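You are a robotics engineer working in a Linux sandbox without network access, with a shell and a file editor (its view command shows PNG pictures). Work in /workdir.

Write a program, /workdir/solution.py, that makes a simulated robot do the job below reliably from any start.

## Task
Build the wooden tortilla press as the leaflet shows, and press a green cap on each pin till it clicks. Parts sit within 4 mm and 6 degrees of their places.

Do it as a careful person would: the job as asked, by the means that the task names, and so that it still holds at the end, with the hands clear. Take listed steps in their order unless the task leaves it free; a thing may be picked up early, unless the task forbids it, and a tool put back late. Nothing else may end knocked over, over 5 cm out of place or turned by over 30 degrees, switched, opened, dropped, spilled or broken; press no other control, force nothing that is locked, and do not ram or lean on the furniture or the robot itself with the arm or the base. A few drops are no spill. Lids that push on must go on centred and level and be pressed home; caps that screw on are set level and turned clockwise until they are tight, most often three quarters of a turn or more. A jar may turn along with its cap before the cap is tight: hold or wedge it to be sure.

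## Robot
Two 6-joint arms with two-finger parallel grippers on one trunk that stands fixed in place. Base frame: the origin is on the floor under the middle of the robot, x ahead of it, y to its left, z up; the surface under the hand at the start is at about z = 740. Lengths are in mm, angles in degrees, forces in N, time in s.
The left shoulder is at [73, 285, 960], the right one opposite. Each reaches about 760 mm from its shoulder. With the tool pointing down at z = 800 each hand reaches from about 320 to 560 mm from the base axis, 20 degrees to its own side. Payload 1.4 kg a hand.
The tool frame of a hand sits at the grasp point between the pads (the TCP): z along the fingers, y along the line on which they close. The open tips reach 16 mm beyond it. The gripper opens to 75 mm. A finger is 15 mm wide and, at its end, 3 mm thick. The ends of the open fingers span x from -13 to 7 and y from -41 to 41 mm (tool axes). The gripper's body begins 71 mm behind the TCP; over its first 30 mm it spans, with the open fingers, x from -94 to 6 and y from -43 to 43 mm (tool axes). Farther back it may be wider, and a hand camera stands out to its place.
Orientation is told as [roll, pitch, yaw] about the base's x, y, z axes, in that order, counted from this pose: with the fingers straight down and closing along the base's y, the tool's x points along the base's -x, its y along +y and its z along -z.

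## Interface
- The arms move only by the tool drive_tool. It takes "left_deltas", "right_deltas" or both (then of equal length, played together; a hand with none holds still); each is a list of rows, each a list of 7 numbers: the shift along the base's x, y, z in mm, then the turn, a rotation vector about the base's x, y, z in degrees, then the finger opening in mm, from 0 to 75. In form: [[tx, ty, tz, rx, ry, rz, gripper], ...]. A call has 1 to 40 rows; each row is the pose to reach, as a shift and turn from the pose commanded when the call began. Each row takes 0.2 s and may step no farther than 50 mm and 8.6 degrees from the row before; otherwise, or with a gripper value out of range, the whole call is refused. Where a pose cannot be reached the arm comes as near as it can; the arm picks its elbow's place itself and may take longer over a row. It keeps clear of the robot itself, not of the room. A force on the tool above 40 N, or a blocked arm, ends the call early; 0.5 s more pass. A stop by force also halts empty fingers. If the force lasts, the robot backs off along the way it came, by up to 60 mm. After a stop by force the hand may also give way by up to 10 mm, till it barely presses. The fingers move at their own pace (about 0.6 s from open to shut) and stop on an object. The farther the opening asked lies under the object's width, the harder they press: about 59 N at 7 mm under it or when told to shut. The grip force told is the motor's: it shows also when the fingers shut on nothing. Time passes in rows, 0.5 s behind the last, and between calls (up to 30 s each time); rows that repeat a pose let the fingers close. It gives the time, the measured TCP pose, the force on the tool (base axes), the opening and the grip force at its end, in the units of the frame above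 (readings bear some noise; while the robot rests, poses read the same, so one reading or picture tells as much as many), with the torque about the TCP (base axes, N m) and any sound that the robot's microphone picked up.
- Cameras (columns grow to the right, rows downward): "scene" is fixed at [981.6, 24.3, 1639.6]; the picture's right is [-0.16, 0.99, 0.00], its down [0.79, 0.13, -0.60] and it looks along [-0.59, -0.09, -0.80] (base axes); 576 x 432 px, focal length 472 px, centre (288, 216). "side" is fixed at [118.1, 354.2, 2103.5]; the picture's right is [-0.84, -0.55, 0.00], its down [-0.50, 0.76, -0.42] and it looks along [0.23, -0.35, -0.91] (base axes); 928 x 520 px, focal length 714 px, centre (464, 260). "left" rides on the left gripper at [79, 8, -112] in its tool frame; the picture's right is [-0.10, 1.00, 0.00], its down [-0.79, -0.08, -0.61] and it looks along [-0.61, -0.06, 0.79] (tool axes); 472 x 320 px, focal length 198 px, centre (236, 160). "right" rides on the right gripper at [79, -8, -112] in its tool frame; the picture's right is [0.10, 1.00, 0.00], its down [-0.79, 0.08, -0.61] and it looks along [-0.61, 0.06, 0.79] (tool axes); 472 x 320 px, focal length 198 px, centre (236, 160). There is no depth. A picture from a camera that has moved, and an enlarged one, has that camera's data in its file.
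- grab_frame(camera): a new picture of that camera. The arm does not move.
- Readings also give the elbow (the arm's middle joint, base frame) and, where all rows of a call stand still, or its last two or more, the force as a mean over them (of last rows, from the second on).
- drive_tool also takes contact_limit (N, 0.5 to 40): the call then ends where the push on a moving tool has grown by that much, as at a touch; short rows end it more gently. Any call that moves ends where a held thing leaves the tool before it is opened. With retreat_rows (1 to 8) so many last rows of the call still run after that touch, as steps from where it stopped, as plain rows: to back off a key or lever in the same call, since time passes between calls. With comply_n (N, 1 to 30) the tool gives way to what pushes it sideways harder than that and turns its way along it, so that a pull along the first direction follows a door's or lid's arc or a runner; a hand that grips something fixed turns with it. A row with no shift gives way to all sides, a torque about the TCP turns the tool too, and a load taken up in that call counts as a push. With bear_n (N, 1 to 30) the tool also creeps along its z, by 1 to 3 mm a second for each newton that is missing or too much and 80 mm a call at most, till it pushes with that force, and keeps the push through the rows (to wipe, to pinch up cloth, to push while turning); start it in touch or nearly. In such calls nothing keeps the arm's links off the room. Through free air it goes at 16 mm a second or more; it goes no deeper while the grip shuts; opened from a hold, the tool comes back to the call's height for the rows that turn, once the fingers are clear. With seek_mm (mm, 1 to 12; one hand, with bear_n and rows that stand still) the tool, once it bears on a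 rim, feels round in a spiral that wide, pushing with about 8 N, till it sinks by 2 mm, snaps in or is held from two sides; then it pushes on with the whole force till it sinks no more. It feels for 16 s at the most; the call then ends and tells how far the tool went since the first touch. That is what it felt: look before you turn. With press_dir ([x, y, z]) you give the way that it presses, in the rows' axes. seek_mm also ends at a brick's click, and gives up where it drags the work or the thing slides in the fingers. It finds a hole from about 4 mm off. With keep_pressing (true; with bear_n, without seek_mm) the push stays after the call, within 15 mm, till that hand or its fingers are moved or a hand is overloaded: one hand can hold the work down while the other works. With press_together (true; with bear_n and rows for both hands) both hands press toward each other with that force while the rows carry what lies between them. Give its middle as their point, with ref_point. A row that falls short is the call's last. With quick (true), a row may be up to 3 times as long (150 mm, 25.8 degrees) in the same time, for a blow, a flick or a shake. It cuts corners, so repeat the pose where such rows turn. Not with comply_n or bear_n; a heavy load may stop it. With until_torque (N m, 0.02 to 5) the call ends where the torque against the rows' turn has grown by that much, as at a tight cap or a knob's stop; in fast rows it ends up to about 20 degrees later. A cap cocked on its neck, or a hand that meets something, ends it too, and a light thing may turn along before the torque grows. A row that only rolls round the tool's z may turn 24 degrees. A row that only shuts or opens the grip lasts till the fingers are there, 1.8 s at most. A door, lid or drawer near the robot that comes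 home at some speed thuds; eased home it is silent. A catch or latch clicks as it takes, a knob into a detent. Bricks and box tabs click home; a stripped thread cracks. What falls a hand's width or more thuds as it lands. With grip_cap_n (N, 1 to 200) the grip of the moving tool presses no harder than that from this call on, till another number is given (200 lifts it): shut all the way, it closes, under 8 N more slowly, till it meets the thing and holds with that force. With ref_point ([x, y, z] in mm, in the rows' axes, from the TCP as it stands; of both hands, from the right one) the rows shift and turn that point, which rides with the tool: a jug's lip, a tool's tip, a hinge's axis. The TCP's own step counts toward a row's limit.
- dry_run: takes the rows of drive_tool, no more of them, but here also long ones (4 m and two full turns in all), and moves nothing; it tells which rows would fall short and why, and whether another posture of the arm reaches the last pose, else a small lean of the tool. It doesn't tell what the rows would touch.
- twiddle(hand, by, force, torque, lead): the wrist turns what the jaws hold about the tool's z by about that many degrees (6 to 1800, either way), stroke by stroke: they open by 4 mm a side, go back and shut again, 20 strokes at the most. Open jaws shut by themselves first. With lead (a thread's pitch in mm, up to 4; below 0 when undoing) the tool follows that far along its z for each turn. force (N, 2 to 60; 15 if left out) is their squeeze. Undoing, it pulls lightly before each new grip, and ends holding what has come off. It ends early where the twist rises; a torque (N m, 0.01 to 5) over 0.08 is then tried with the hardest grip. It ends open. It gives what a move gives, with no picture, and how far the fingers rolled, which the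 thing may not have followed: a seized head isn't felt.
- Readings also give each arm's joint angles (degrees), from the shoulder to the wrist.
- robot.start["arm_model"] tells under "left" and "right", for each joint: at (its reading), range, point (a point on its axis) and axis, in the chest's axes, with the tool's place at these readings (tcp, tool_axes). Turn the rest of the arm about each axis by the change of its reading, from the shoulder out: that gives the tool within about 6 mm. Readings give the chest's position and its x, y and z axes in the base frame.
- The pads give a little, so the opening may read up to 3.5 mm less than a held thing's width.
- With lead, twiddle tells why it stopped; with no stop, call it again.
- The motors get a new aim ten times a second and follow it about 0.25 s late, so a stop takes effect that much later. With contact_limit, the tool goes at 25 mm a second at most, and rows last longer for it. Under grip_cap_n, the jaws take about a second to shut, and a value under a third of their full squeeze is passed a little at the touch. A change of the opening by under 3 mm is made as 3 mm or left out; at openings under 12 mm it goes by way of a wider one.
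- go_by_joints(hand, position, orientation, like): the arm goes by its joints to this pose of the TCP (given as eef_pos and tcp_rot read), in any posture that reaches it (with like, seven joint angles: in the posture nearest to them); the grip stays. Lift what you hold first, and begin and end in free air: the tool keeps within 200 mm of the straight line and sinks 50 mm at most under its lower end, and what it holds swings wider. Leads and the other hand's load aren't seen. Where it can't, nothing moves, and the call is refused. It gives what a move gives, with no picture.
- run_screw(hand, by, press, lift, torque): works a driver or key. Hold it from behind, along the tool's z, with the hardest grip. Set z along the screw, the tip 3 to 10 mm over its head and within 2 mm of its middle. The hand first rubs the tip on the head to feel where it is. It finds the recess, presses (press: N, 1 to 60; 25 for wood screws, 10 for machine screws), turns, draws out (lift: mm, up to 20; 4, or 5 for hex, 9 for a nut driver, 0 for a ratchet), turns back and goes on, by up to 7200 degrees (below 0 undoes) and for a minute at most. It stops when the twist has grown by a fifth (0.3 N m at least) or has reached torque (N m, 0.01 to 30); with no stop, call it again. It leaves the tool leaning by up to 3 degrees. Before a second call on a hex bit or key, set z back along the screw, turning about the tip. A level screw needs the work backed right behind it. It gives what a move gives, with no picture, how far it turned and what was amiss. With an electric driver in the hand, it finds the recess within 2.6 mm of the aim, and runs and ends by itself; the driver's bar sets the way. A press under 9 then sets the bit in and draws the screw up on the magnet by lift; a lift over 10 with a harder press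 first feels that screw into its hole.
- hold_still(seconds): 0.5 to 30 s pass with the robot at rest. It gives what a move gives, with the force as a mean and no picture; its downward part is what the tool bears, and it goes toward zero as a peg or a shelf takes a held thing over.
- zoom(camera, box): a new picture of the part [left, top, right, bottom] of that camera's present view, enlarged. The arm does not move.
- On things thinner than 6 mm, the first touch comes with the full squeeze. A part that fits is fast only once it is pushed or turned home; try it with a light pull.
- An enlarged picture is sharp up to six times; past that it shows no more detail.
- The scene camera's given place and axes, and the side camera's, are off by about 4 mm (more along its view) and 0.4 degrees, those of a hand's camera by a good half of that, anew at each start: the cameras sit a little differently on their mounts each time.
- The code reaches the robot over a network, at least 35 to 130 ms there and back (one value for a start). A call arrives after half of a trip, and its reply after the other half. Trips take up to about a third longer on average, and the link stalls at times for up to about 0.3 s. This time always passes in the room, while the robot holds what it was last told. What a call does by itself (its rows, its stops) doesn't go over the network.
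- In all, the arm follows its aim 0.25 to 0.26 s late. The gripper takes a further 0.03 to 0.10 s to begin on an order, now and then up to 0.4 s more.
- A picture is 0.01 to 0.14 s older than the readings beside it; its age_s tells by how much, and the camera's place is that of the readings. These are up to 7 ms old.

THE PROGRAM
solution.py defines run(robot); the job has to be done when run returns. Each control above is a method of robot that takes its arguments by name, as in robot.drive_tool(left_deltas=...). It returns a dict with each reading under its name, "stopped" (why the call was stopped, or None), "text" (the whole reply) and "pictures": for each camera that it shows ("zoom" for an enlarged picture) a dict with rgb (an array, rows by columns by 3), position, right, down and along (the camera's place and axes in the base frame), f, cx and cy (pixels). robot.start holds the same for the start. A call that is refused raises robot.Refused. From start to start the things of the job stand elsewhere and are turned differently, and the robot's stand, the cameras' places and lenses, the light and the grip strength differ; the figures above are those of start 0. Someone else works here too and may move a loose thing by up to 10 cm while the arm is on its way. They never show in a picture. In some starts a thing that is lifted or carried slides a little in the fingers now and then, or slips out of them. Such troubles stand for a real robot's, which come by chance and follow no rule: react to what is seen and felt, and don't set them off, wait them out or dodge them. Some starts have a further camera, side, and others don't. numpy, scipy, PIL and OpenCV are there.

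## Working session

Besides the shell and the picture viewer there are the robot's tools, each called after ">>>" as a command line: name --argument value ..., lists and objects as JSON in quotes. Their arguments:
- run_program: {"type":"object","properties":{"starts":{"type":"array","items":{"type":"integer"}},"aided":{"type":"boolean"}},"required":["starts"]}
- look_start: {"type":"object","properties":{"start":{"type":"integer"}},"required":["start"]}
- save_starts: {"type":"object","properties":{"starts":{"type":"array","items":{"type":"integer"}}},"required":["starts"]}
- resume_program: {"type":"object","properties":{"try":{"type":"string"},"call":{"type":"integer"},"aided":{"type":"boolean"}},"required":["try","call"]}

Start 0 reads:
time: 0.0
left_eef_pos: [272.4, 2.0, 978.5]
left_tcp_rot: [-0.3, -0.5, -0.7]
left_force: [-0.4, -0.3, -0.1]
left_moment: [0.0, 0.01, -0.04]
left_width: 74.9
left_finger_force: 0.1
left_joint angles: [49.4, 27.1, 0.0, 71.2, 81.2, 90.1, 48.8]
left_elbow: [150.9, 193.8, 1195.0]
right_eef_pos: [336.4, -348.3, 975.1]
right_tcp_rot: [0.4, -0.1, 0.7]
right_force: [-0.1, 0.1, -0.7]
right_moment: [0.01, -0.03, 0.0]
right_width: 74.9
right_finger_force: 0.0
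right_joint angles: [-8.7, 11.3, 0.0, 93.2, 75.5, 89.6, -9.4]
right_elbow: [131.1, -311.0, 1219.1]
chest position: [0.0, -0.0, 960.2]
chest axes: [[1.0, -0.0004, 0.0], [0.0004, 1.0, 0.0], [0.0, 0.0, 1.0]]
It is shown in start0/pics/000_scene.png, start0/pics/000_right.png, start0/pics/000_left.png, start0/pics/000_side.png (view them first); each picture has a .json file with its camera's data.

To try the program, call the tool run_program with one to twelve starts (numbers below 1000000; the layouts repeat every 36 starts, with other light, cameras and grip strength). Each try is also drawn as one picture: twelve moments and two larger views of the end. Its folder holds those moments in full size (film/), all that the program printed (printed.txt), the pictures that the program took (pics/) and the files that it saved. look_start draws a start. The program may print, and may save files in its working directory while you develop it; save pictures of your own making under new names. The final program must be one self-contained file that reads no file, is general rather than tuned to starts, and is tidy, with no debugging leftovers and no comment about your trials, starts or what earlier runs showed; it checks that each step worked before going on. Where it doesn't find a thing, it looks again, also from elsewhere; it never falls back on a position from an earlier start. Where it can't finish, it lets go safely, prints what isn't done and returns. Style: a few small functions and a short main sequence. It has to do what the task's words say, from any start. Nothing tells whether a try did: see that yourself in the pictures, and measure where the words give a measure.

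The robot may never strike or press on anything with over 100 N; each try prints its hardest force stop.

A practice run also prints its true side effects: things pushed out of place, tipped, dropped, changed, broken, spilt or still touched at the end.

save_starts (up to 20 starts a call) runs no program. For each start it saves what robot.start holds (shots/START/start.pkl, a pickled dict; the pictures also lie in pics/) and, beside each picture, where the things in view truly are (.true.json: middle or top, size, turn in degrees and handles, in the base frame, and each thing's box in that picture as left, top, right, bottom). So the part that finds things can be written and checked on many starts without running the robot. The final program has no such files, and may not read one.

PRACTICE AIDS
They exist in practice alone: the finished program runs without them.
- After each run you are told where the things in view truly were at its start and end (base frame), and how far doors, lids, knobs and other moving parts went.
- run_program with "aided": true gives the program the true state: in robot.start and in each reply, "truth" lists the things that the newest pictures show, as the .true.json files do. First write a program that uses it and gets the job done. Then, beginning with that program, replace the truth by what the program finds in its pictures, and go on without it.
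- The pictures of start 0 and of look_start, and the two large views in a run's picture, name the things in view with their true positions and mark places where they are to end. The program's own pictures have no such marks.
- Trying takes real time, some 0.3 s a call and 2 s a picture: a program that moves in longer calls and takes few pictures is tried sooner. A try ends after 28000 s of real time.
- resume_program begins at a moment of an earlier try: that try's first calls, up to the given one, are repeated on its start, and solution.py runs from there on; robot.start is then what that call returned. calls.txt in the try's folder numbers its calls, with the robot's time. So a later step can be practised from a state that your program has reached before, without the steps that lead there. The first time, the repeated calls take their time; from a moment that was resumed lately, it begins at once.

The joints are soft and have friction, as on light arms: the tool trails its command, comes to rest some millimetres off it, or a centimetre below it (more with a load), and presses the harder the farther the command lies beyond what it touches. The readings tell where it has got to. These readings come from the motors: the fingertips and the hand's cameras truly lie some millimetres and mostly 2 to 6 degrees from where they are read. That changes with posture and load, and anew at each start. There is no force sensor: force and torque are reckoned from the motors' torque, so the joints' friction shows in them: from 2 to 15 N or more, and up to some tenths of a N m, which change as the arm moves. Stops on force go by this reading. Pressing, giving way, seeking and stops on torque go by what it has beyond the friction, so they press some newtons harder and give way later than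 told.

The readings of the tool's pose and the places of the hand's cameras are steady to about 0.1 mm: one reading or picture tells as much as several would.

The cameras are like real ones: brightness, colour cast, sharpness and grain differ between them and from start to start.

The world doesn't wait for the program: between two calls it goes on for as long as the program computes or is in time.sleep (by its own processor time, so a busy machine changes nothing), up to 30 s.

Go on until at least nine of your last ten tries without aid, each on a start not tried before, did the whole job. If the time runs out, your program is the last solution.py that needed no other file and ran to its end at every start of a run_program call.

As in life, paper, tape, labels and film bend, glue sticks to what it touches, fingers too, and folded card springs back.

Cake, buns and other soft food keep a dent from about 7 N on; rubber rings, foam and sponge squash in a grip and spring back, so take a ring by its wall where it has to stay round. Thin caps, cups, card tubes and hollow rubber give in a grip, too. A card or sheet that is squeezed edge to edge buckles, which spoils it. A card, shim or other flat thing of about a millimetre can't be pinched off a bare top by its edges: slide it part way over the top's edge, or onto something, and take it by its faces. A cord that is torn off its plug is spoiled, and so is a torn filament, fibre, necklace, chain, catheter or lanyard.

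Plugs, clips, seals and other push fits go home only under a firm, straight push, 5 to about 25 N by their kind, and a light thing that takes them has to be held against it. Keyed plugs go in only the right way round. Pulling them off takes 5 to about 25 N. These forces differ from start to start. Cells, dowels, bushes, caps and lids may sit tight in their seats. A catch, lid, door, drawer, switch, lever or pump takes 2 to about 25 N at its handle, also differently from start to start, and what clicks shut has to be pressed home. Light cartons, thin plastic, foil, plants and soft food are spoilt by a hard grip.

```bash
cd /workdir; ls -laR . | head -60; cat start0/pics/*.json; nproc; free -g; python3 -V; pip list 2>/dev/null | head -50
```

```text
.:
total 16
drwxr-xr-x  4 agent agent 4096 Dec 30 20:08 .
drwxr-xr-x 22 root  root  4096 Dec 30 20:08 ..
drwxr-xr-x  2 agent agent 4096 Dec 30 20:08 pics
drwxr-xr-x  3 agent agent 4096 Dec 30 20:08 start0

./pics:
total 8
drwxr-xr-x 2 agent agent 4096 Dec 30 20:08 .
drwxr-xr-x 4 agent agent 4096 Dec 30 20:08 ..

./start0:
total 12
drwxr-xr-x 3 agent agent 4096 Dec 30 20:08 .
drwxr-xr-x 4 agent agent 4096 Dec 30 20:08 ..
drwxr-xr-x 2 agent agent 4096 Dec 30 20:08 pics

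./start0/pics:
total 1604
drwxr-xr-x 2 agent agent   4096 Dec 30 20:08 .
drwxr-xr-x 3 agent agent   4096 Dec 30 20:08 ..
-rw-r--r-- 1 agent agent    196 Jan  1  1970 000_left.json
-rw-r--r-- 1 agent agent 247825 Jan  1  1970 000_left.png
-rw-r--r-- 1 agent agent    196 Jan  1  1970 000_right.json
-rw-r--r-- 1 agent agent 220268 Jan  1  1970 000_right.png
-rw-r--r-- 1 agent agent    195 Jan  1  1970 000_scene.json
-rw-r--r-- 1 agent agent 378889 Jan  1  1970 000_scene.png
-rw-r--r-- 1 agent agent    195 Jan  1  1970 000_side.json
-rw-r--r-- 1 agent agent 763569 Jan  1  1970 000_side.png
{"position": [191.5, 10.9, 1090.3], "right": [0.1088, 0.994, -0.0031], "down": [0.7803, -0.0834, 0.6198], "along": [0.6158, -0.0699, -0.7848], "f": 197.9, "cx": 236.0, "cy": 160.0, "age_s": 0.106}{"position": [256.3, -357.4, 1085.8], "right": [-0.1106, 0.9939, 0.0082], "down": [0.7843, 0.0822, 0.6148], "along": [0.6103, 0.0744, -0.7887], "f": 197.9, "cx": 236.0, "cy": 160.0, "age_s": 0.12}{"position": [981.6, 24.3, 1639.6], "right": [-0.1564, 0.9877, 0.0], "down": [0.7911, 0.1253, -0.5987], "along": [-0.5914, -0.0936, -0.8009], "f": 471.9, "cx": 288.0, "cy": 216.0, "age_s": 0.127}{"position": [118.1, 354.2, 2103.5], "right": [-0.8352, -0.55, 0.0], "down": [-0.5002, 0.7596, -0.4157], "along": [0.2286, -0.3472, -0.9095], "f": 714.3, "cx": 464.0, "cy": 260.0, "age_s": 0.114}2
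               total        used        free      shared  buff/cache   available
Mem:               3           0           3           0           0           3
Swap:              0           0           0
Python 3.13.15
```

View /workdir/start0/pics/000_scene.png

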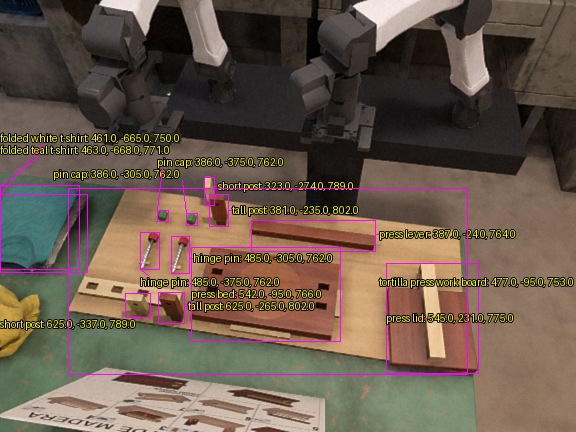

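View /workdir/start0/pics/000_side.png

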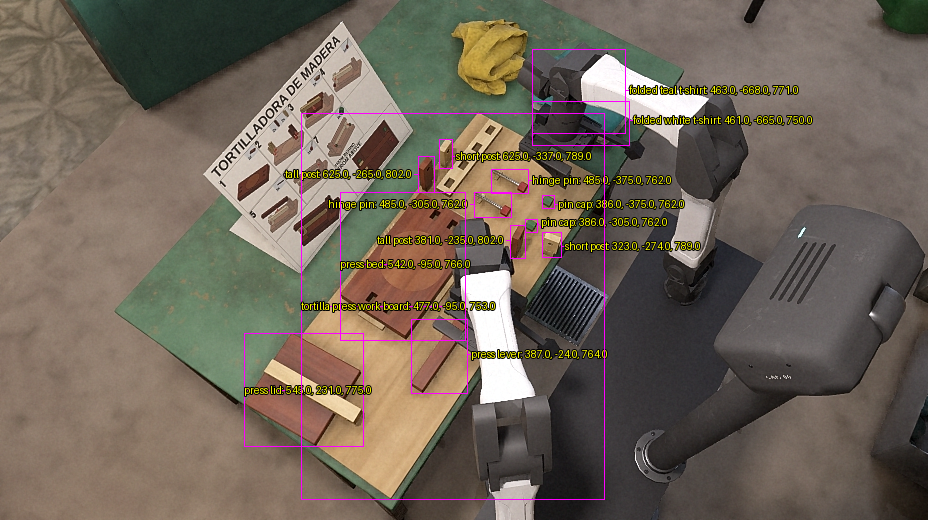

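View /workdir/start0/pics/000_left.png

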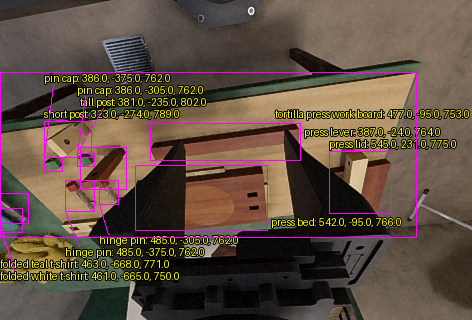

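View /workdir/start0/pics/000_right.png

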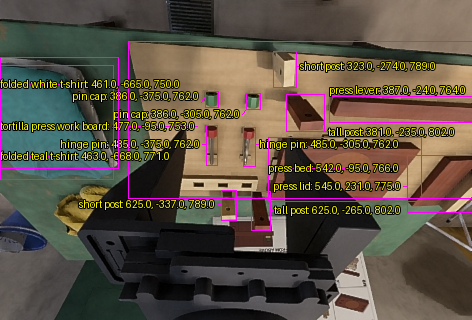

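```bash
cd /workdir; cat > solution.py <<'EOF'
import numpy as np, json, pickle
from PIL import Image
def run(robot):
    s=robot.start
    print({k:(v if k not in('pictures',) else list(v)) for k,v in s.items()})
    n=0
    def z(cam,box):
        nonlocal n
        r=robot.zoom(camera=cam,box=box)
        print(r['text'])
        p=r['pictures']['zoom']
        Image.fromarray(p['rgb']).save(f'z{n}.png'); n+=1
    z('side',[195,15,425,275])
    z('side',[200,130,310,240])
    z('side',[260,70,370,180])
    z('side',[300,30,410,140])
    z('side',[240,170,350,280])
    z('side',[310,110,420,220])
    z('scene',[0,340,330,432])
    z('scene',[60,170,250,330])
    z('scene',[180,210,380,350])
    z('scene',[360,240,500,380])
    z('side',[410,100,580,270])
EOF
```

```text
(no output)
```

>>> run_program --starts '[0]' --aided true

```text
start 0: the program ran to its end; ended at 3 s after 11 calls; force stops 0; side effects: none; picture: runs/001_start0/film.png
truly, at the start (base frame, mm): short post middle [323.0, -274.0, 789.0], turned -169.0 degrees; short post middle [625.0, -337.0, 789.0], turned -86.0 degrees; tall post middle [381.0, -235.0, 802.0], turned -84.0 degrees; tall post middle [625.0, -265.0, 802.0], turned 90.0 degrees; press lid middle [545.0, 231.0, 775.0], turned 5.0 degrees; press lever middle [387.0, -24.0, 764.0], turned -90.0 degrees; hinge pin middle [485.0, -305.0, 762.0], turned -90.0 degrees; hinge pin middle [485.0, -375.0, 762.0], turned -90.0 degrees; pin cap middle [386.0, -305.0, 762.0], turned -90.0 degrees; pin cap middle [386.0, -375.0, 762.0], turned -90.0 degrees; tortilla press work board middle [477.0, -95.0, 753.0], turned -90.0 degrees; press bed middle [542.0, -95.0, 766.0], turned -90.0 degrees; folded teal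 t-shirt middle [463.0, -668.0, 771.0], turned -89.0 degrees; folded white t-shirt middle [461.0, -665.0, 750.0], turned -91.0 degrees
truly, at the end (base frame, mm): short post middle [323.0, -274.0, 789.0], turned -169.0 degrees; short post middle [625.0, -337.0, 789.0], turned -86.0 degrees; tall post middle [381.0, -235.0, 802.0], turned -84.0 degrees; tall post middle [625.0, -265.0, 802.0], turned 90.0 degrees; press lid middle [545.0, 231.0, 775.0], turned 5.0 degrees; press lever middle [387.0, -24.0, 764.0], turned -90.0 degrees; hinge pin middle [485.0, -305.0, 762.0], turned -90.0 degrees; hinge pin middle [485.0, -375.0, 762.0], turned -90.0 degrees; pin cap middle [386.0, -305.0, 762.0], turned -90.0 degrees; pin cap middle [386.0, -375.0, 762.0], turned -90.0 degrees; tortilla press work board middle [477.0, -95.0, 753.0], turned -90.0 degrees; press bed middle [542.0, -95.0, 766.0], turned -90.0 degrees; folded teal t-shirt middle [463.0, -668.0, 771.0], turned -89.0 degrees; folded white t-shirt middle [461.0, -665.0, 750.0], turned -91.0 degrees
3.0], 'size': [800.0, 330.0, 26.0], 'yaw': -90.0, 'tilt': 0, 'foot_top_z': [740.0, 766.0]}, {'name': 'press bed', 'centre': [542.0, -95.0, 766.0], 'size': [280.0, 160.0, 28.0], 'yaw': -90.0, 'tilt': 0, 'foot_top_z': [752.0, 780.0]}, {'name': 'folded teal t-shirt', 'centre': [463.0, -668.0, 771.0], 'size': [189.0, 229.0, 21.0], 'yaw': -89.0, 'tilt': 0, 'foot_top_z': [761.0, 782.0]}, {'name': 'folded white t-shirt', 'centre': [461.0, -665.0, 750.0], 'size': [189.0, 229.0, 21.0], 'yaw': -91.0, 'tilt': 0, 'foot_top_z': [738.0, 762.0]}], 'pictures': ['scene', 'right', 'left', 'side'], 'arm_model': {'left': {'at': [49.4, 27.08, 0.0, 71.23, 81.16, 90.14, 48.76], 'range': [[-148.0, 173.0], [-88.0, 118.0], [0.0, 0.0],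 [2.0, 175.0], [-88.0, 88.0], [2.0, 178.0], [-118.0, 118.0]], 'point': [[60.0, 300.0, -40.9], [73.0, 284.8, 0.0], [73.0, 284.8, 0.0], [151.2, 193.6, 235.1], [314.6, 2.9, 259.0], [340.8, -27.6, 185.4], [315.4, 2.2, 149.7]], 'axis': [[0.0, 0.0, -1.0], [0.7592, 0.6508, 0.0], [0.0, 0.0, 0.0], [0.7592, 0.6508, 0.0], [0.7592, 0.6508, 0.0], [0.6508, -0.7592, 0.0092], [-0.0078, 0.0054, 1.0]], 'slides': [False, False, False, False, False, False, False], 'tcp': [272.4, 2.0, 18.4], 'tool_axes': [[-0.9999, 0.0111, -0.0079], [0.0111, 0.9999, -0.0053], [0.0078, -0.0054, -1.0]]}, 'right': {'at': [-8.65, 11.3, 0.0, 93.25, 75.47, 89.57, -9.42], 'range': [[-148.0, 173.0], [-88.0, 118.0], [0.0, 0.0], [2.0, 175.0], [-88.0, 88.0], [2.0, 178.0], [-118.0, 118.0]], 'point': [[60.0, -300.0, -40.9], [79.8, -303.0, 0.0], [79.8, -303.0, 0.0], [130.9, -310.8, 258.9], [380.3, -348.7, 255.4], [419.3, -354.7, 181.4], [380.3, -348.5, 146.1]], 'axis': [[0.0, 0.0, 1.0], [0.1504, 0.9886, 0.0], [0.0, 0.0, 0.0], [0.1504, 0.9886, 0.0], [0.1504, 0.9886, 0.0], [-0.9886, 0.1504, 0.0003], [0.0008, 0.0074, -1.0]], 'slides': [False, False, False, False, False, False, False], 'tcp': [336.4, -348.1, 15.1], 'tool_axes': [[-0.9999, -0.0134, -0.0009], [-0.0134, 0.9999, 0.0074], [0.0008, 0.0074, -1.0]]}}}
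2.00 times; it has an f, cx and cy of its own
4.73 times; it has an f, cx and cy of its own
4.73 times; it has an f, cx and cy of its own
4.73 times; it has an f, cx and cy of its own
4.73 times; it has an f, cx and cy of its own
4.73 times; it has an f, cx and cy of its own
1.75 times; it has an f, cx and cy of its own
2.70 times; it has an f, cx and cy of its own
2.88 times; it has an f, cx and cy of its own
3.09 times; it has an f, cx and cy of its own
3.06 times; it has an f, cx and cy of its own
```

>>> save_starts --starts '[0,1,2,3,4,5,6,7,8,9,10,11,12,13,14,15,16,17]'

```text
shots/0: start.pkl, pics/000_scene.true.json, pics/000_right.true.json, pics/000_left.true.json, pics/000_side.true.json
shots/1: start.pkl, pics/000_scene.true.json, pics/000_right.true.json, pics/000_left.true.json, pics/000_side.true.json
shots/2: start.pkl, pics/000_scene.true.json, pics/000_right.true.json, pics/000_left.true.json, pics/000_side.true.json
shots/3: start.pkl, pics/000_scene.true.json, pics/000_right.true.json, pics/000_left.true.json, pics/000_side.true.json
shots/4: start.pkl, pics/000_scene.true.json, pics/000_right.true.json, pics/000_left.true.json, pics/000_side.true.json
shots/5: start.pkl, pics/000_scene.true.json, pics/000_right.true.json, pics/000_left.true.json, pics/000_side.true.json
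shots/6: start.pkl, pics/000_scene.true.json, pics/000_right.true.json, pics/000_left.true.json, pics/000_side.true.json
shots/7: start.pkl, pics/000_scene.true.json, pics/000_right.true.json, pics/000_left.true.json, pics/000_side.true.json
shots/8: start.pkl, pics/000_scene.true.json, pics/000_right.true.json, pics/000_left.true.json, pics/000_side.true.json
shots/9: start.pkl, pics/000_scene.true.json, pics/000_right.true.json, pics/000_left.true.json, pics/000_side.true.json
shots/10: start.pkl, pics/000_scene.true.json, pics/000_right.true.json, pics/000_left.true.json, pics/000_side.true.json
shots/11: start.pkl, pics/000_scene.true.json, pics/000_right.true.json, pics/000_left.true.json, pics/000_side.true.json
shots/12: start.pkl, pics/000_scene.true.json, pics/000_right.true.json, pics/000_left.true.json, pics/000_side.true.json
shots/13: start.pkl, pics/000_scene.true.json, pics/000_right.true.json, pics/000_left.true.json, pics/000_side.true.json
shots/14: start.pkl, pics/000_scene.true.json, pics/000_right.true.json, pics/000_left.true.json, pics/000_side.true.json
shots/15: start.pkl, pics/000_scene.true.json, pics/000_right.true.json, pics/000_left.true.json, pics/000_side.true.json
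shots/16: start.pkl, pics/000_scene.true.json, pics/000_right.true.json, pics/000_left.true.json, pics/000_side.true.json
shots/17: start.pkl, pics/000_scene.true.json, pics/000_right.true.json, pics/000_left.true.json, pics/000_side.true.json
```

```bash
cd /workdir; ls -R runs/001_start0 | head -60; cat runs/001_start0/printed.txt | head -c 5000; echo; cat shots/0/pics/000_scene.true.json; cat runs/001_start0/calls.txt
```

```text
runs/001_start0:
calls.txt
film
film.png
pics
printed.txt
solution.py
z0.png
z1.png
z10.png
z2.png
z3.png
z4.png
z5.png
z6.png
z7.png
z8.png
z9.png

runs/001_start0/film:
00_0s.png
01_0s.png
02_0s.png
03_0s.png
04_0s.png
05_0s.png
06_3s.png
07_3s.png
08_3s.png
09_3s.png
10_3s.png
11_3s.png

runs/001_start0/pics:
000_left.json
000_left.png
000_right.json
000_right.png
000_scene.json
000_scene.png
000_side.json
000_side.png
001_zoom.json
001_zoom.png
002_zoom.json
002_zoom.png
003_zoom.json
003_zoom.png
004_zoom.json
004_zoom.png
005_zoom.json
005_zoom.png
006_zoom.json
006_zoom.png
007_zoom.json
007_zoom.png
008_zoom.json
008_zoom.png
009_zoom.json
009_zoom.png
{'stopped': None, 'text': 'time: 0.0\nleft_eef_pos: [272.4, 2.0, 978.5]\nleft_tcp_rot: [-0.3, -0.5, -0.7]\nleft_force: [-0.4, -0.3, -0.1]\nleft_moment: [0.0, 0.01, -0.04]\nleft_width: 74.9\nleft_finger_force: 0.1\nleft_joint angles: [49.4, 27.1, 0.0, 71.2, 81.2, 90.1, 48.8]\nleft_elbow: [150.9, 193.8, 1195.0]\nright_eef_pos: [336.4, -348.3, 975.1]\nright_tcp_rot: [0.4, -0.1, 0.7]\nright_force: [-0.1, 0.1, -0.7]\nright_moment: [0.01, -0.03, 0.0]\nright_width: 74.9\nright_finger_force: 0.0\nright_joint angles: [-8.7, 11.3, 0.0, 93.2, 75.5, 89.6, -9.4]\nright_elbow: [131.1, -311.0, 1219.1]\nchest position: [0.0, -0.0, 960.2]\nchest axes: [[1.0, -0.0004, 0.0], [0.0004, 1.0, 0.0], [0.0, 0.0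, 1.0]]', 'time': 0.0, 'left_eef_pos': [272.4, 2.0, 978.5], 'left_tcp_rot': [-0.3, -0.5, -0.7], 'left_force': [-0.4, -0.3, -0.1], 'left_moment': [0.0, 0.01, -0.04], 'left_width': 74.9, 'left_finger_force': 0.1, 'left_joint angles': [49.4, 27.1, 0.0, 71.2, 81.2, 90.1, 48.8], 'left_elbow': [150.9, 193.8, 1195.0], 'right_eef_pos': [336.4, -348.3, 975.1], 'right_tcp_rot': [0.4, -0.1, 0.7], 'right_force': [-0.1, 0.1, -0.7], 'right_moment': [0.01, -0.03, 0.0], 'right_width': 74.9, 'right_finger_force': 0.0, 'right_joint angles': [-8.7, 11.3, 0.0, 93.2, 75.5, 89.6, -9.4], 'right_elbow': [131.1, -311.0, 1219.1], 'chest position': [0.0, -0.0, 960.2], 'chest axes': [[1.0, -0.0004, 0.0], [0.0004, 1.0, 0.0], [0.0, 0.0, 1.0]], 'truth': [{'name': 'short post', 'centre': [323.0, -274.0, 789.0], 'size': [32.0, 14.0, 75.0], 'yaw': -169.0, 'tilt': 0, 'foot_top_z': [752.0, 827.0]}, {'name': 'short post', 'centre': [625.0, -337.0, 789.0], 'size': [32.0, 14.0, 75.0], 'yaw': -86.0, 'tilt': 0, 'foot_top_z': [752.0, 827.0]}, {'name': 'tall post', 'centre': [381.0, -235.0, 802.0], 'size': [32.0, 14.0, 100.0], 'yaw': -84.0, 'tilt': 0, 'foot_top_z': [752.0, 852.0]}, {'name': 'tall post', 'centre': [625.0, -265.0, 802.0], 'size': [32.0, 14.0, 100.0], 'yaw': 90.0, 'tilt': 0, 'foot_top_z': [752.0, 852.0]}, {'name': 'press lid', 'centre': [545.0, 231.0, 775.0], 'size': [207.0, 160.0, 46.0], 'yaw': 5.0, 'tilt': 0, 'foot_top_z': [752.0, 798.0]}, {'name': 'press lever', 'centre': [387.0, -24.0, 764.0], 'size': [277.0, 28.0, 24.0], 'yaw': -90.0, 'tilt': 0, 'foot_top_z': [752.0, 776.0]}, {'name': 'hinge pin', 'centre': [485.0, -305.0, 762.0], 'size': [20.0, 20.0, 88.0], 'yaw': -90.0, 'tilt': 90, 'foot_top_z': [752.0, 772.0]}, {'name': 'hinge pin', 'centre': [485.0, -375.0, 762.0], 'size': [20.0, 20.0, 88.0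], 'yaw': -90.0, 'tilt': 90, 'foot_top_z': [752.0, 772.0]}, {'name': 'pin cap', 'centre': [386.0, -305.0, 762.0], 'size': [20.0, 20.0, 19.0], 'yaw': -90.0, 'tilt': 90, 'foot_top_z': [752.0, 772.0]}, {'name': 'pin cap', 'centre': [386.0, -375.0, 762.0], 'size': [20.0, 20.0, 19.0], 'yaw': -90.0, 'tilt': 90, 'foot_top_z': [752.0, 772.0]}, {'name': 'tortilla press work board', 'centre': [477.0, -95.0, 753.0], 'size': [800.0, 330.0, 26.0], 'yaw': -90.0, 'tilt': 0, 'foot_top_z': [740.0, 766.0]}, {'name': 'press bed', 'centre': [542.0, -95.0, 766.0], 'size': [280.0, 160.0, 28.0], 'yaw': -90.0, 'tilt': 0, 'foot_top_z': [752.0, 780.0]}, {'name': 'folded teal t-shirt', 'centre': [463.0, -668.0, 771.0], 'size': [189.0, 229.0, 21.0], 'yaw': -89.0, 'tilt': 0, 'foot_top_z': [761.0, 782.0]}, {'name': 'folded white t-shirt', 'centre': [461.0, -665.0, 750.0], 'size': [189.0, 229.0, 21.0], 'yaw': -91.0, 'tilt': 0, 'foot_top_z': [738.0, 762.0]}], 'pictures': ['scene', 'right', 'left', 'side'], 'arm_model': {'left': {'at': [49.4, 27.08, 0.0, 71.23, 81.16, 90.14, 48.76], 'range': [[-148.0, 173.0], [-88.0, 118.0], [0.0, 0.0], [2.0, 175.0], [-88.0, 88.0], [2.0, 178.0], [-118.0, 118.0]], 'point': [[60.0, 300.0, -40.9], [73.0, 284.8, 0.0], [73.0, 284.8, 0.0], [151.2, 193.6, 235.1], [314.6, 2.9, 259.0], [340.8, -27.6, 185.4], [315.4, 2.2, 149.7]], 'axis': [[0.0, 0.0, -1.0], [0.7592, 0.6508, 0.0], [0.0, 0.0, 0.0], [0.7592, 0.6508, 0.0], [0.7592, 0.6508, 0.0], [0.6508, -0.7592, 0.0092], [-0.0078, 0.0054, 1.0]], 'slides': [False, False, False, False, False, False, False], 'tcp': [272.4, 2.0, 18.4], 'tool_axes': [[-0.9999, 0.0111, -0.0079], [0.0111, 0.9999, -0.0053], [0.0078, -0.0054, -1.0]]}, 'right': {'at': [-8.65, 11.3, 0.0, 93.25, 75.47, 89.57, -9.42], 'range': [[-148.0, 173.0], [-88.0, 118.0], [0.0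, 0.0], [2.0, 175.0], [-88.0, 88.0], [2.0, 178.0], [-118.0, 118.0]], 'point': [[60.0, -300.0, -40.9], [79.8, -303.0, 0.0], [79.8, -303.0, 0.0], [130.9, -310.8, 258.9], [380.3, -348.7, 255.4], [419.3, -354.7, 181.4], [380.3, -348.5, 146.1]], 'axis': [[0.0, 0.0, 1.0], [0.1504, 0.9886, 0.0], [0.0, 0.0, 0.0], [0.1504, 0.9886, 0.0], [0.1504, 0.9886, 0.0], [-0.9886, 0.1504, 0.0003], [0.0008, 0.0074, -1.0]], 'slides': [False, False, False, False, False, False, False], 'tcp': [336.4, -348.1, 15.1], 'tool_axes': [[-0.9999, -0.0134, -0.0009], [-0.0134, 0.9999, 0.0074], [0.0008, 0.0074, -1.0]]}}}
2.00 times; it has an f, cx and cy of its own
4.73 times; it has an f, cx and cy of its own
4.73 times; it h
{"time_s": 0.0, "things": [{"name": "short post", "centre": [323.0, -274.0, 789.0], "size": [32.0, 14.0, 75.0], "yaw": -169.0, "tilt": 0, "foot_top_z": [752.0, 827.0], "box": [204, 177, 214, 205]}, {"name": "short post", "centre": [625.0, -337.0, 789.0], "size": [32.0, 14.0, 75.0], "yaw": -86.0, "tilt": 0, "foot_top_z": [752.0, 827.0], "box": [125, 293, 150, 317]}, {"name": "tall post", "centre": [381.0, -235.0, 802.0], "size": [32.0, 14.0, 100.0], "yaw": -84.0, "tilt": 0, "foot_top_z": [752.0, 852.0], "box": [209, 194, 228, 226]}, {"name": "tall post", "centre": [625.0, -265.0, 802.0], "size": [32.0, 14.0, 100.0], "yaw": 90.0, "tilt": 0, "foot_top_z": [752.0, 852.0], "box": [158, 292, 184, 323]}, {"name": "press lid", "centre": [545.0, 231.0, 775.0], "size": [207.0, 160.0, 46.0], "yaw": 5.0, "tilt": 0, "foot_top_z": [752.0, 798.0], "box": [386, 263, 478, 373]}, {"name": "press lever", "centre": [387.0, -24.0, 764.0], "size": [277.0, 28.0, 24.0], "yaw": -90.0, "tilt": 0, "foot_top_z": [752.0, 776.0], "box": [251, 220, 375, 251]}, {"name": "hinge pin", "centre": [485.0, -305.0, 762.0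], "size": [20.0, 20.0, 88.0], "yaw": -90.0, "tilt": 90, "foot_top_z": [752.0, 772.0], "box": [171, 236, 189, 273]}, {"name": "hinge pin", "centre": [485.0, -375.0, 762.0], "size": [20.0, 20.0, 88.0], "yaw": -90.0, "tilt": 90, "foot_top_z": [752.0, 772.0], "box": [140, 232, 159, 269]}, {"name": "pin cap", "centre": [386.0, -305.0, 762.0], "size": [20.0, 20.0, 19.0], "yaw": -90.0, "tilt": 90, "foot_top_z": [752.0, 772.0], "box": [186, 213, 197, 225]}, {"name": "pin cap", "centre": [386.0, -375.0, 762.0], "size": [20.0, 20.0, 19.0], "yaw": -90.0, "tilt": 90, "foot_top_z": [752.0, 772.0], "box": [157, 210, 168, 221]}, {"name": "tortilla press work board", "centre": [477.0, -95.0, 753.0], "size": [800.0, 330.0, 26.0], "yaw": -90.0, "tilt": 0, "foot_top_z": [740.0, 766.0], "box": [68, 188, 467, 374]}, {"name": "press bed", "centre": [542.0, -95.0, 766.0], "size": [280.0, 160.0, 28.0], "yaw": -90.0, "tilt": 0, "foot_top_z": [752.0, 780.0], "box": [191, 247, 340, 341]}, {"name": "folded teal t-shirt", "centre": [463.0, -668.0, 771.0], "size": [189.0, 229.0, 21.0], "yaw": -89.0, "tilt": 0, "foot_top_z": [761.0, 782.0], "box": [0, 185, 79, 269]}, {"name": "folded white t-shirt", "centre": [461.0, -665.0, 750.0], "size": [189.0, 229.0, 21.0], "yaw": -91.0, "tilt": 0, "foot_top_z": [738.0, 762.0], "box": [0, 194, 87, 272]}]}1 0.1 s zoom
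2 0.4 s zoom
3 0.8 s zoom
4 1.1 s zoom
5 1.5 s zoom
6 1.9 s zoom
7 2.2 s zoom
8 2.4 s zoom
9 2.6 s zoom
10 2.9 s zoom
11 3.1 s zoom
```

View /workdir/runs/001_start0/z0.png

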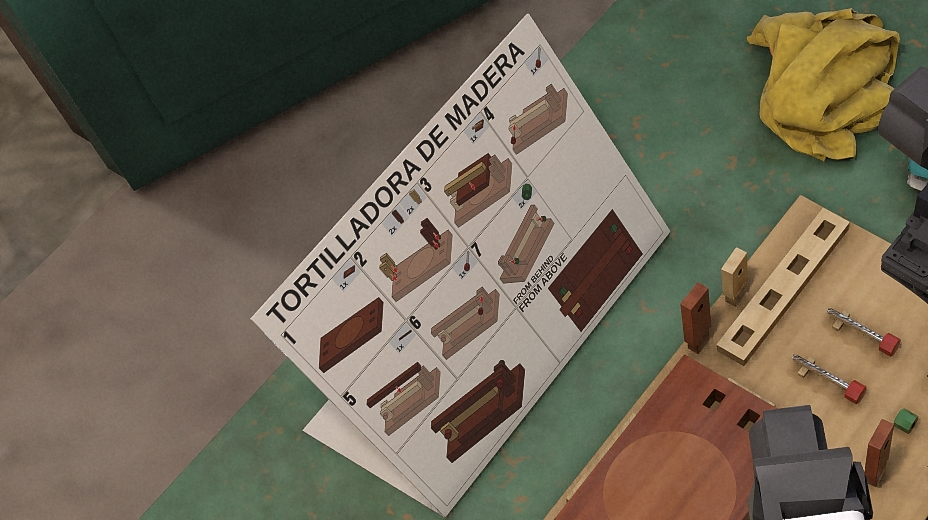

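View /workdir/runs/001_start0/z7.png

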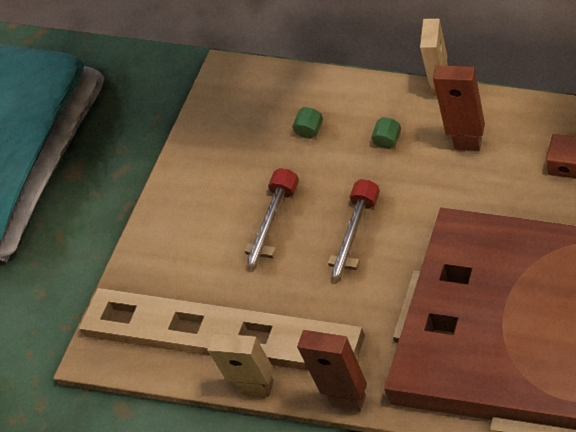

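View /workdir/runs/001_start0/z8.png

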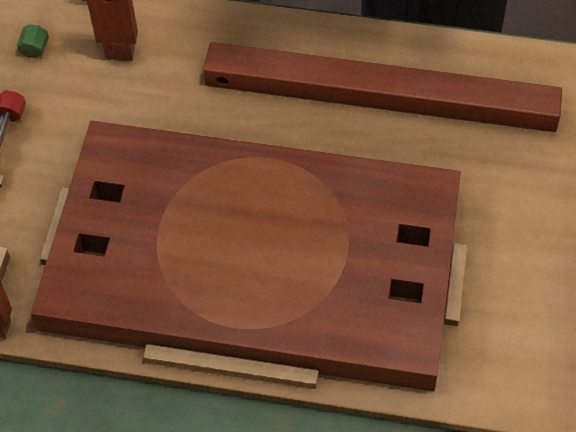

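View /workdir/runs/001_start0/z10.png

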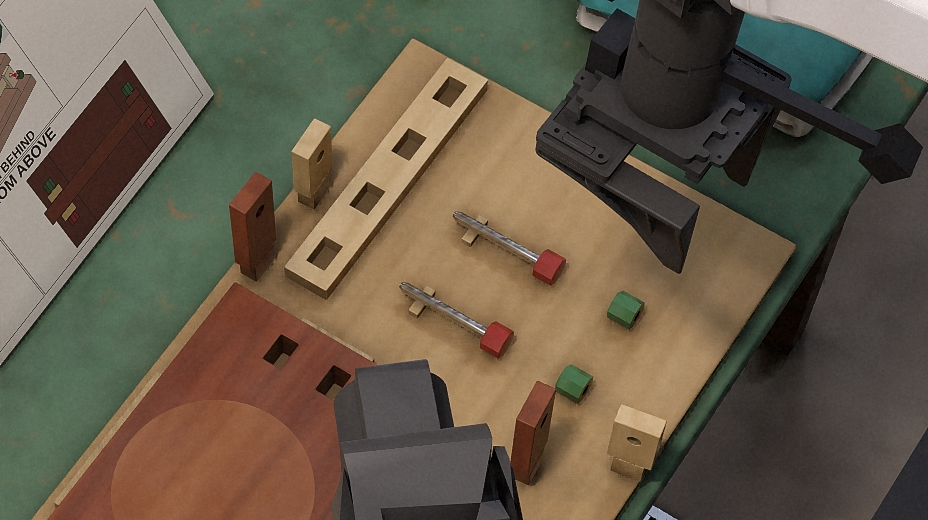

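View /workdir/runs/001_start0/film.png

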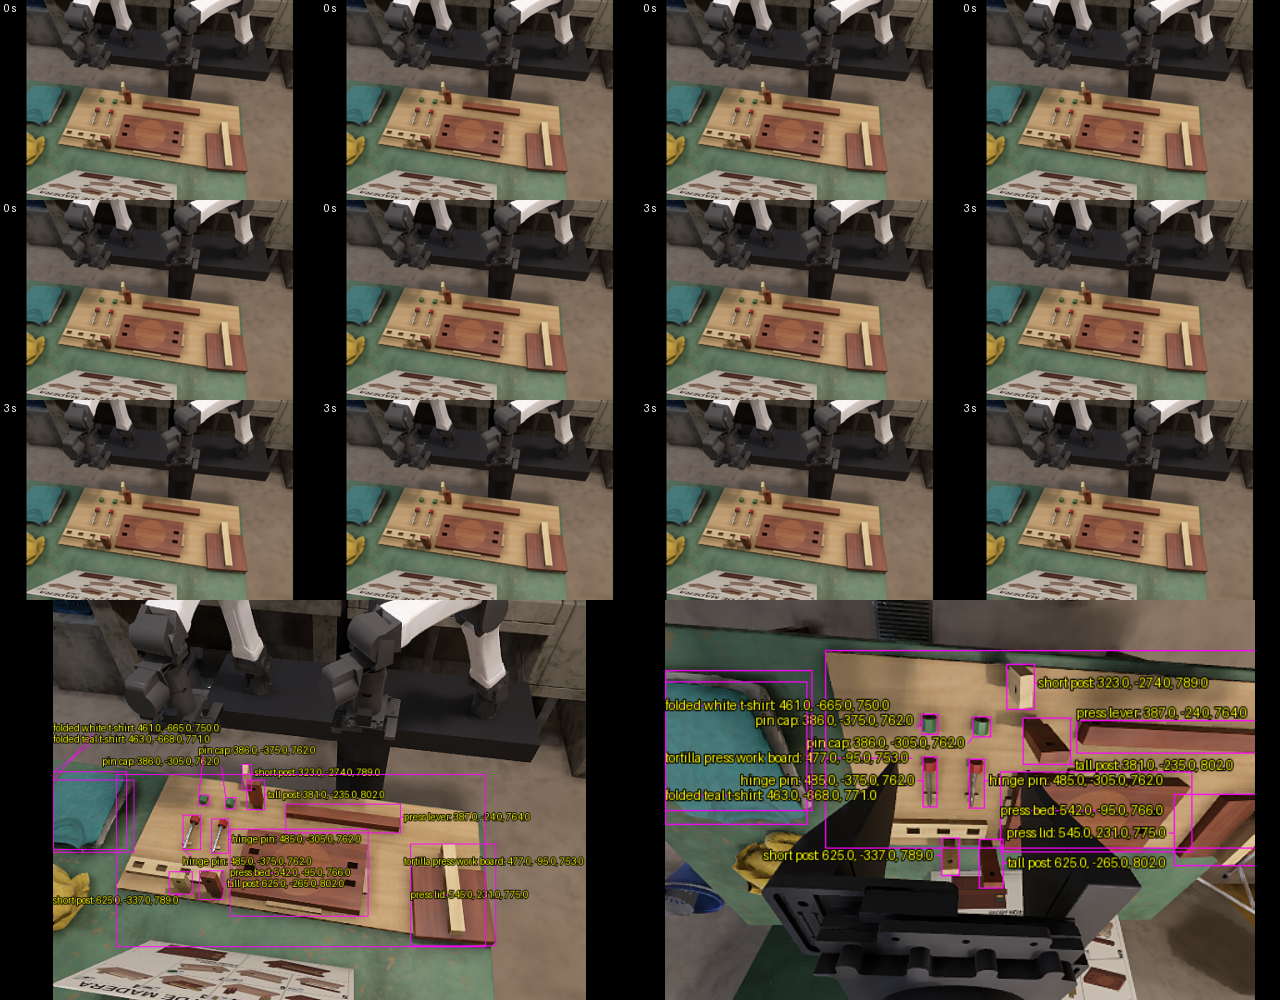

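View /workdir/runs/001_start0/z2.png

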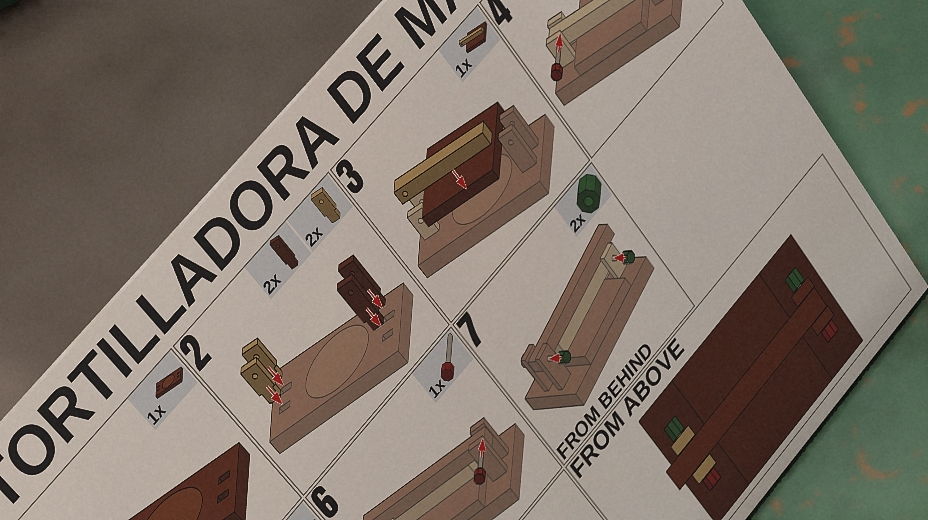

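View /workdir/runs/001_start0/z4.png

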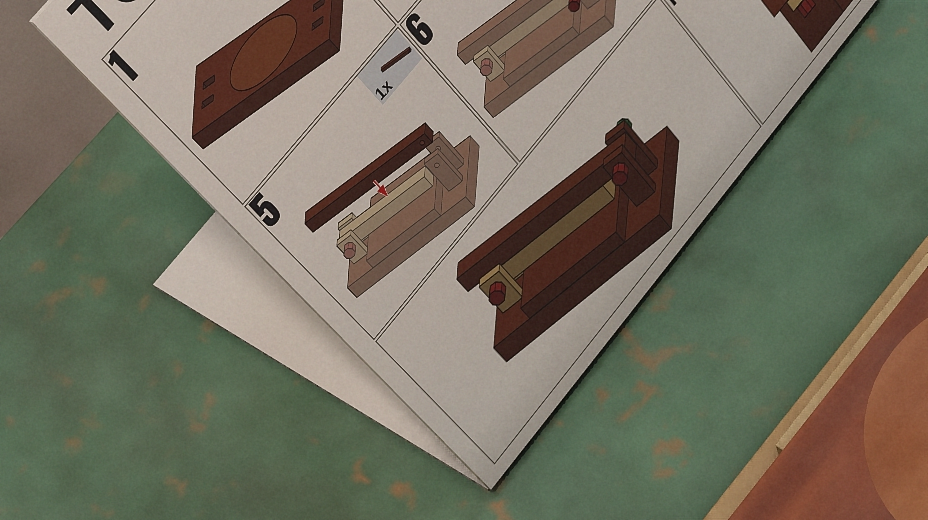

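View /workdir/runs/001_start0/z5.png

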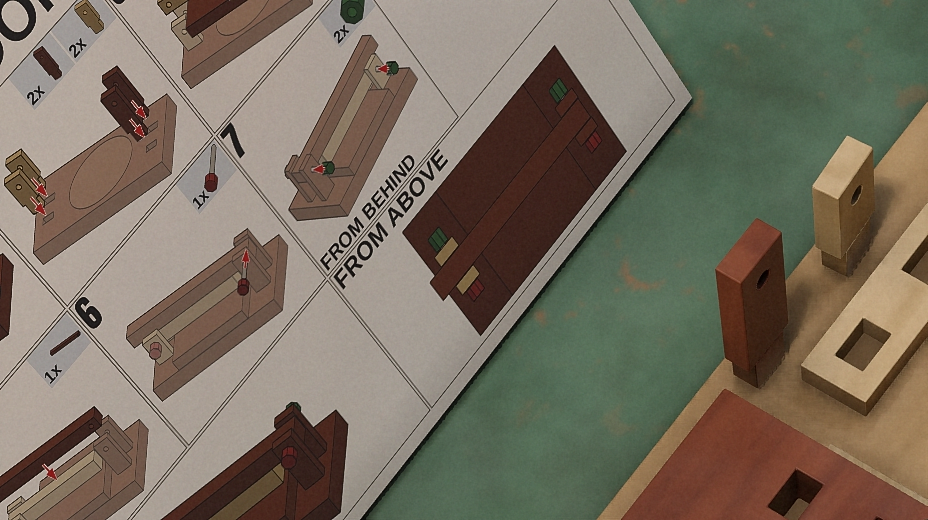

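```bash
cd /workdir; cat > lst.py <<'EOF'
import json,sys,pickle,glob,os
for s in sorted(int(os.path.basename(d)) for d in glob.glob('shots/*')):
    st=pickle.load(open(f'shots/{s}/start.pkl','rb'))
    seen={}
    for f in glob.glob(f'shots/{s}/pics/*.true.json'):
        for t in json.load(open(f))['things']:
            seen[(t['name'],tuple(t['centre']))]=t
    print('START',s,list(st['pictures']),st['left_eef_pos'],st['right_eef_pos'],st['chest position'], [ (round(p['f']),p['rgb'].shape[:2], [round(x) for x in p['position']]) for k,p in st['pictures'].items() if k in('scene','side')])
    for k,t in sorted(seen.items()):
        print('   ',t['name'],t['centre'],t['size'],t['yaw'],t['tilt'])
EOF
python3 lst.py | head -330
```

```text
START 0 ['scene', 'right', 'left', 'side'] [272.4, 2.0, 978.5] [336.4, -348.3, 975.1] [0.0, -0.0, 960.2] [(472, (432, 576), [982, 24, 1640]), (714, (520, 928), [118, 354, 2104])]
    folded teal t-shirt [463.0, -668.0, 771.0] [189.0, 229.0, 21.0] -89.0 0
    folded white t-shirt [461.0, -665.0, 750.0] [189.0, 229.0, 21.0] -91.0 0
    hinge pin [485.0, -375.0, 762.0] [20.0, 20.0, 88.0] -90.0 90
    hinge pin [485.0, -305.0, 762.0] [20.0, 20.0, 88.0] -90.0 90
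    pin cap [386.0, -375.0, 762.0] [20.0, 20.0, 19.0] -90.0 90
    pin cap [386.0, -305.0, 762.0] [20.0, 20.0, 19.0] -90.0 90
    press bed [542.0, -95.0, 766.0] [280.0, 160.0, 28.0] -90.0 0
    press lever [387.0, -24.0, 764.0] [277.0, 28.0, 24.0] -90.0 0
    press lid [545.0, 231.0, 775.0] [207.0, 160.0, 46.0] 5.0 0
    short post [323.0, -274.0, 789.0] [32.0, 14.0, 75.0] -169.0 0
    short post [625.0, -337.0, 789.0] [32.0, 14.0, 75.0] -86.0 0
    tall post [381.0, -235.0, 802.0] [32.0, 14.0, 100.0] -84.0 0
    tall post [625.0, -265.0, 802.0] [32.0, 14.0, 100.0] 90.0 0
    tortilla press work board [477.0, -95.0, 753.0] [800.0, 330.0, 26.0] -90.0 0
START 1 ['scene', 'right', 'left', 'side'] [270.7, 38.3, 977.7] [337.6, -203.0, 975.3] [0.0, -0.1, 960.0] [(563, (432, 576), [1117, 532, 1903]), (618, (520, 928), [217, -705, 1525])]
    folded teal t-shirt [413.0, -518.0, 771.0] [189.0, 229.0, 21.0] -89.0 0
    folded white t-shirt [411.0, -515.0, 750.0] [189.0, 229.0, 21.0] -91.0 0
    hinge pin [435.0, -225.0, 762.0] [20.0, 20.0, 88.0] -90.0 90
    hinge pin [435.0, -155.0, 762.0] [20.0, 20.0, 88.0] -90.0 90
    leaflet [737.0, -68.0, 873.0] [420.0, 193.0, 265.0] -91.0 0
    pin cap [336.0, -225.0, 762.0] [20.0, 20.0, 19.0] -90.0 90
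    pin cap [336.0, -155.0, 762.0] [20.0, 20.0, 19.0] -90.0 90
    press bed [492.0, 55.0, 766.0] [280.0, 160.0, 28.0] -90.0 0
    press lever [337.0, 126.0, 764.0] [277.0, 28.0, 24.0] -90.0 0
    press lid [532.0, 345.0, 775.0] [207.0, 160.0, 46.0] -103.0 0
    short post [354.0, -271.0, 789.0] [32.0, 14.0, 75.0] -167.0 0
    short post [486.0, -121.0, 789.0] [32.0, 14.0, 75.0] -13.0 0
    tall post [437.0, -303.0, 802.0] [32.0, 14.0, 100.0] -121.0 0
    tall post [498.0, -361.0, 790.0] [32.0, 14.0, 100.0] 146.0 0
    tortilla press work board [427.0, 55.0, 753.0] [800.0, 330.0, 26.0] -90.0 0
START 2 ['scene', 'right', 'left', 'side'] [272.4, 18.2, 977.1] [331.4, -389.6, 975.3] [-0.1, 0.0, 960.1] [(594, (432, 576), [-211, 725, 2294]), (705, (520, 928), [209, -115, 1847])]
    folded teal t-shirt [413.0, -618.0, 771.0] [189.0, 229.0, 21.0] -89.0 0
    folded white t-shirt [411.0, -615.0, 750.0] [189.0, 229.0, 21.0] -91.0 0
    hinge pin [435.0, -325.0, 762.0] [20.0, 20.0, 88.0] -90.0 90
    hinge pin [435.0, -255.0, 762.0] [20.0, 20.0, 88.0] -90.0 90
    pin cap [336.0, -325.0, 762.0] [20.0, 20.0, 19.0] -90.0 90
    pin cap [336.0, -255.0, 762.0] [20.0, 20.0, 19.0] -90.0 90
    press bed [492.0, -45.0, 766.0] [280.0, 160.0, 28.0] -90.0 0
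    press lever [313.0, 11.0, 764.0] [277.0, 28.0, 24.0] -73.0 0
    press lid [534.0, 242.0, 775.0] [207.0, 160.0, 46.0] 178.0 0
    short post [404.0, -429.0, 789.0] [32.0, 14.0, 75.0] 36.0 0
    short post [586.0, -381.0, 789.0] [32.0, 14.0, 75.0] -8.0 0
    tall post [364.0, -212.0, 802.0] [32.0, 14.0, 100.0] -78.0 0
    tall post [368.0, -366.0, 802.0] [32.0, 14.0, 100.0] 7.0 0
    tortilla press work board [427.0, -45.0, 753.0] [800.0, 330.0, 26.0] -90.0 0Traceback (most recent call last):
  File "/workdir/lst.py", line 10, in <module>
    print('   ',t['name'],t['centre'],t['size'],t['yaw'],t['tilt'])
                                      ~^^^^^^^^
KeyError: 'size'
```

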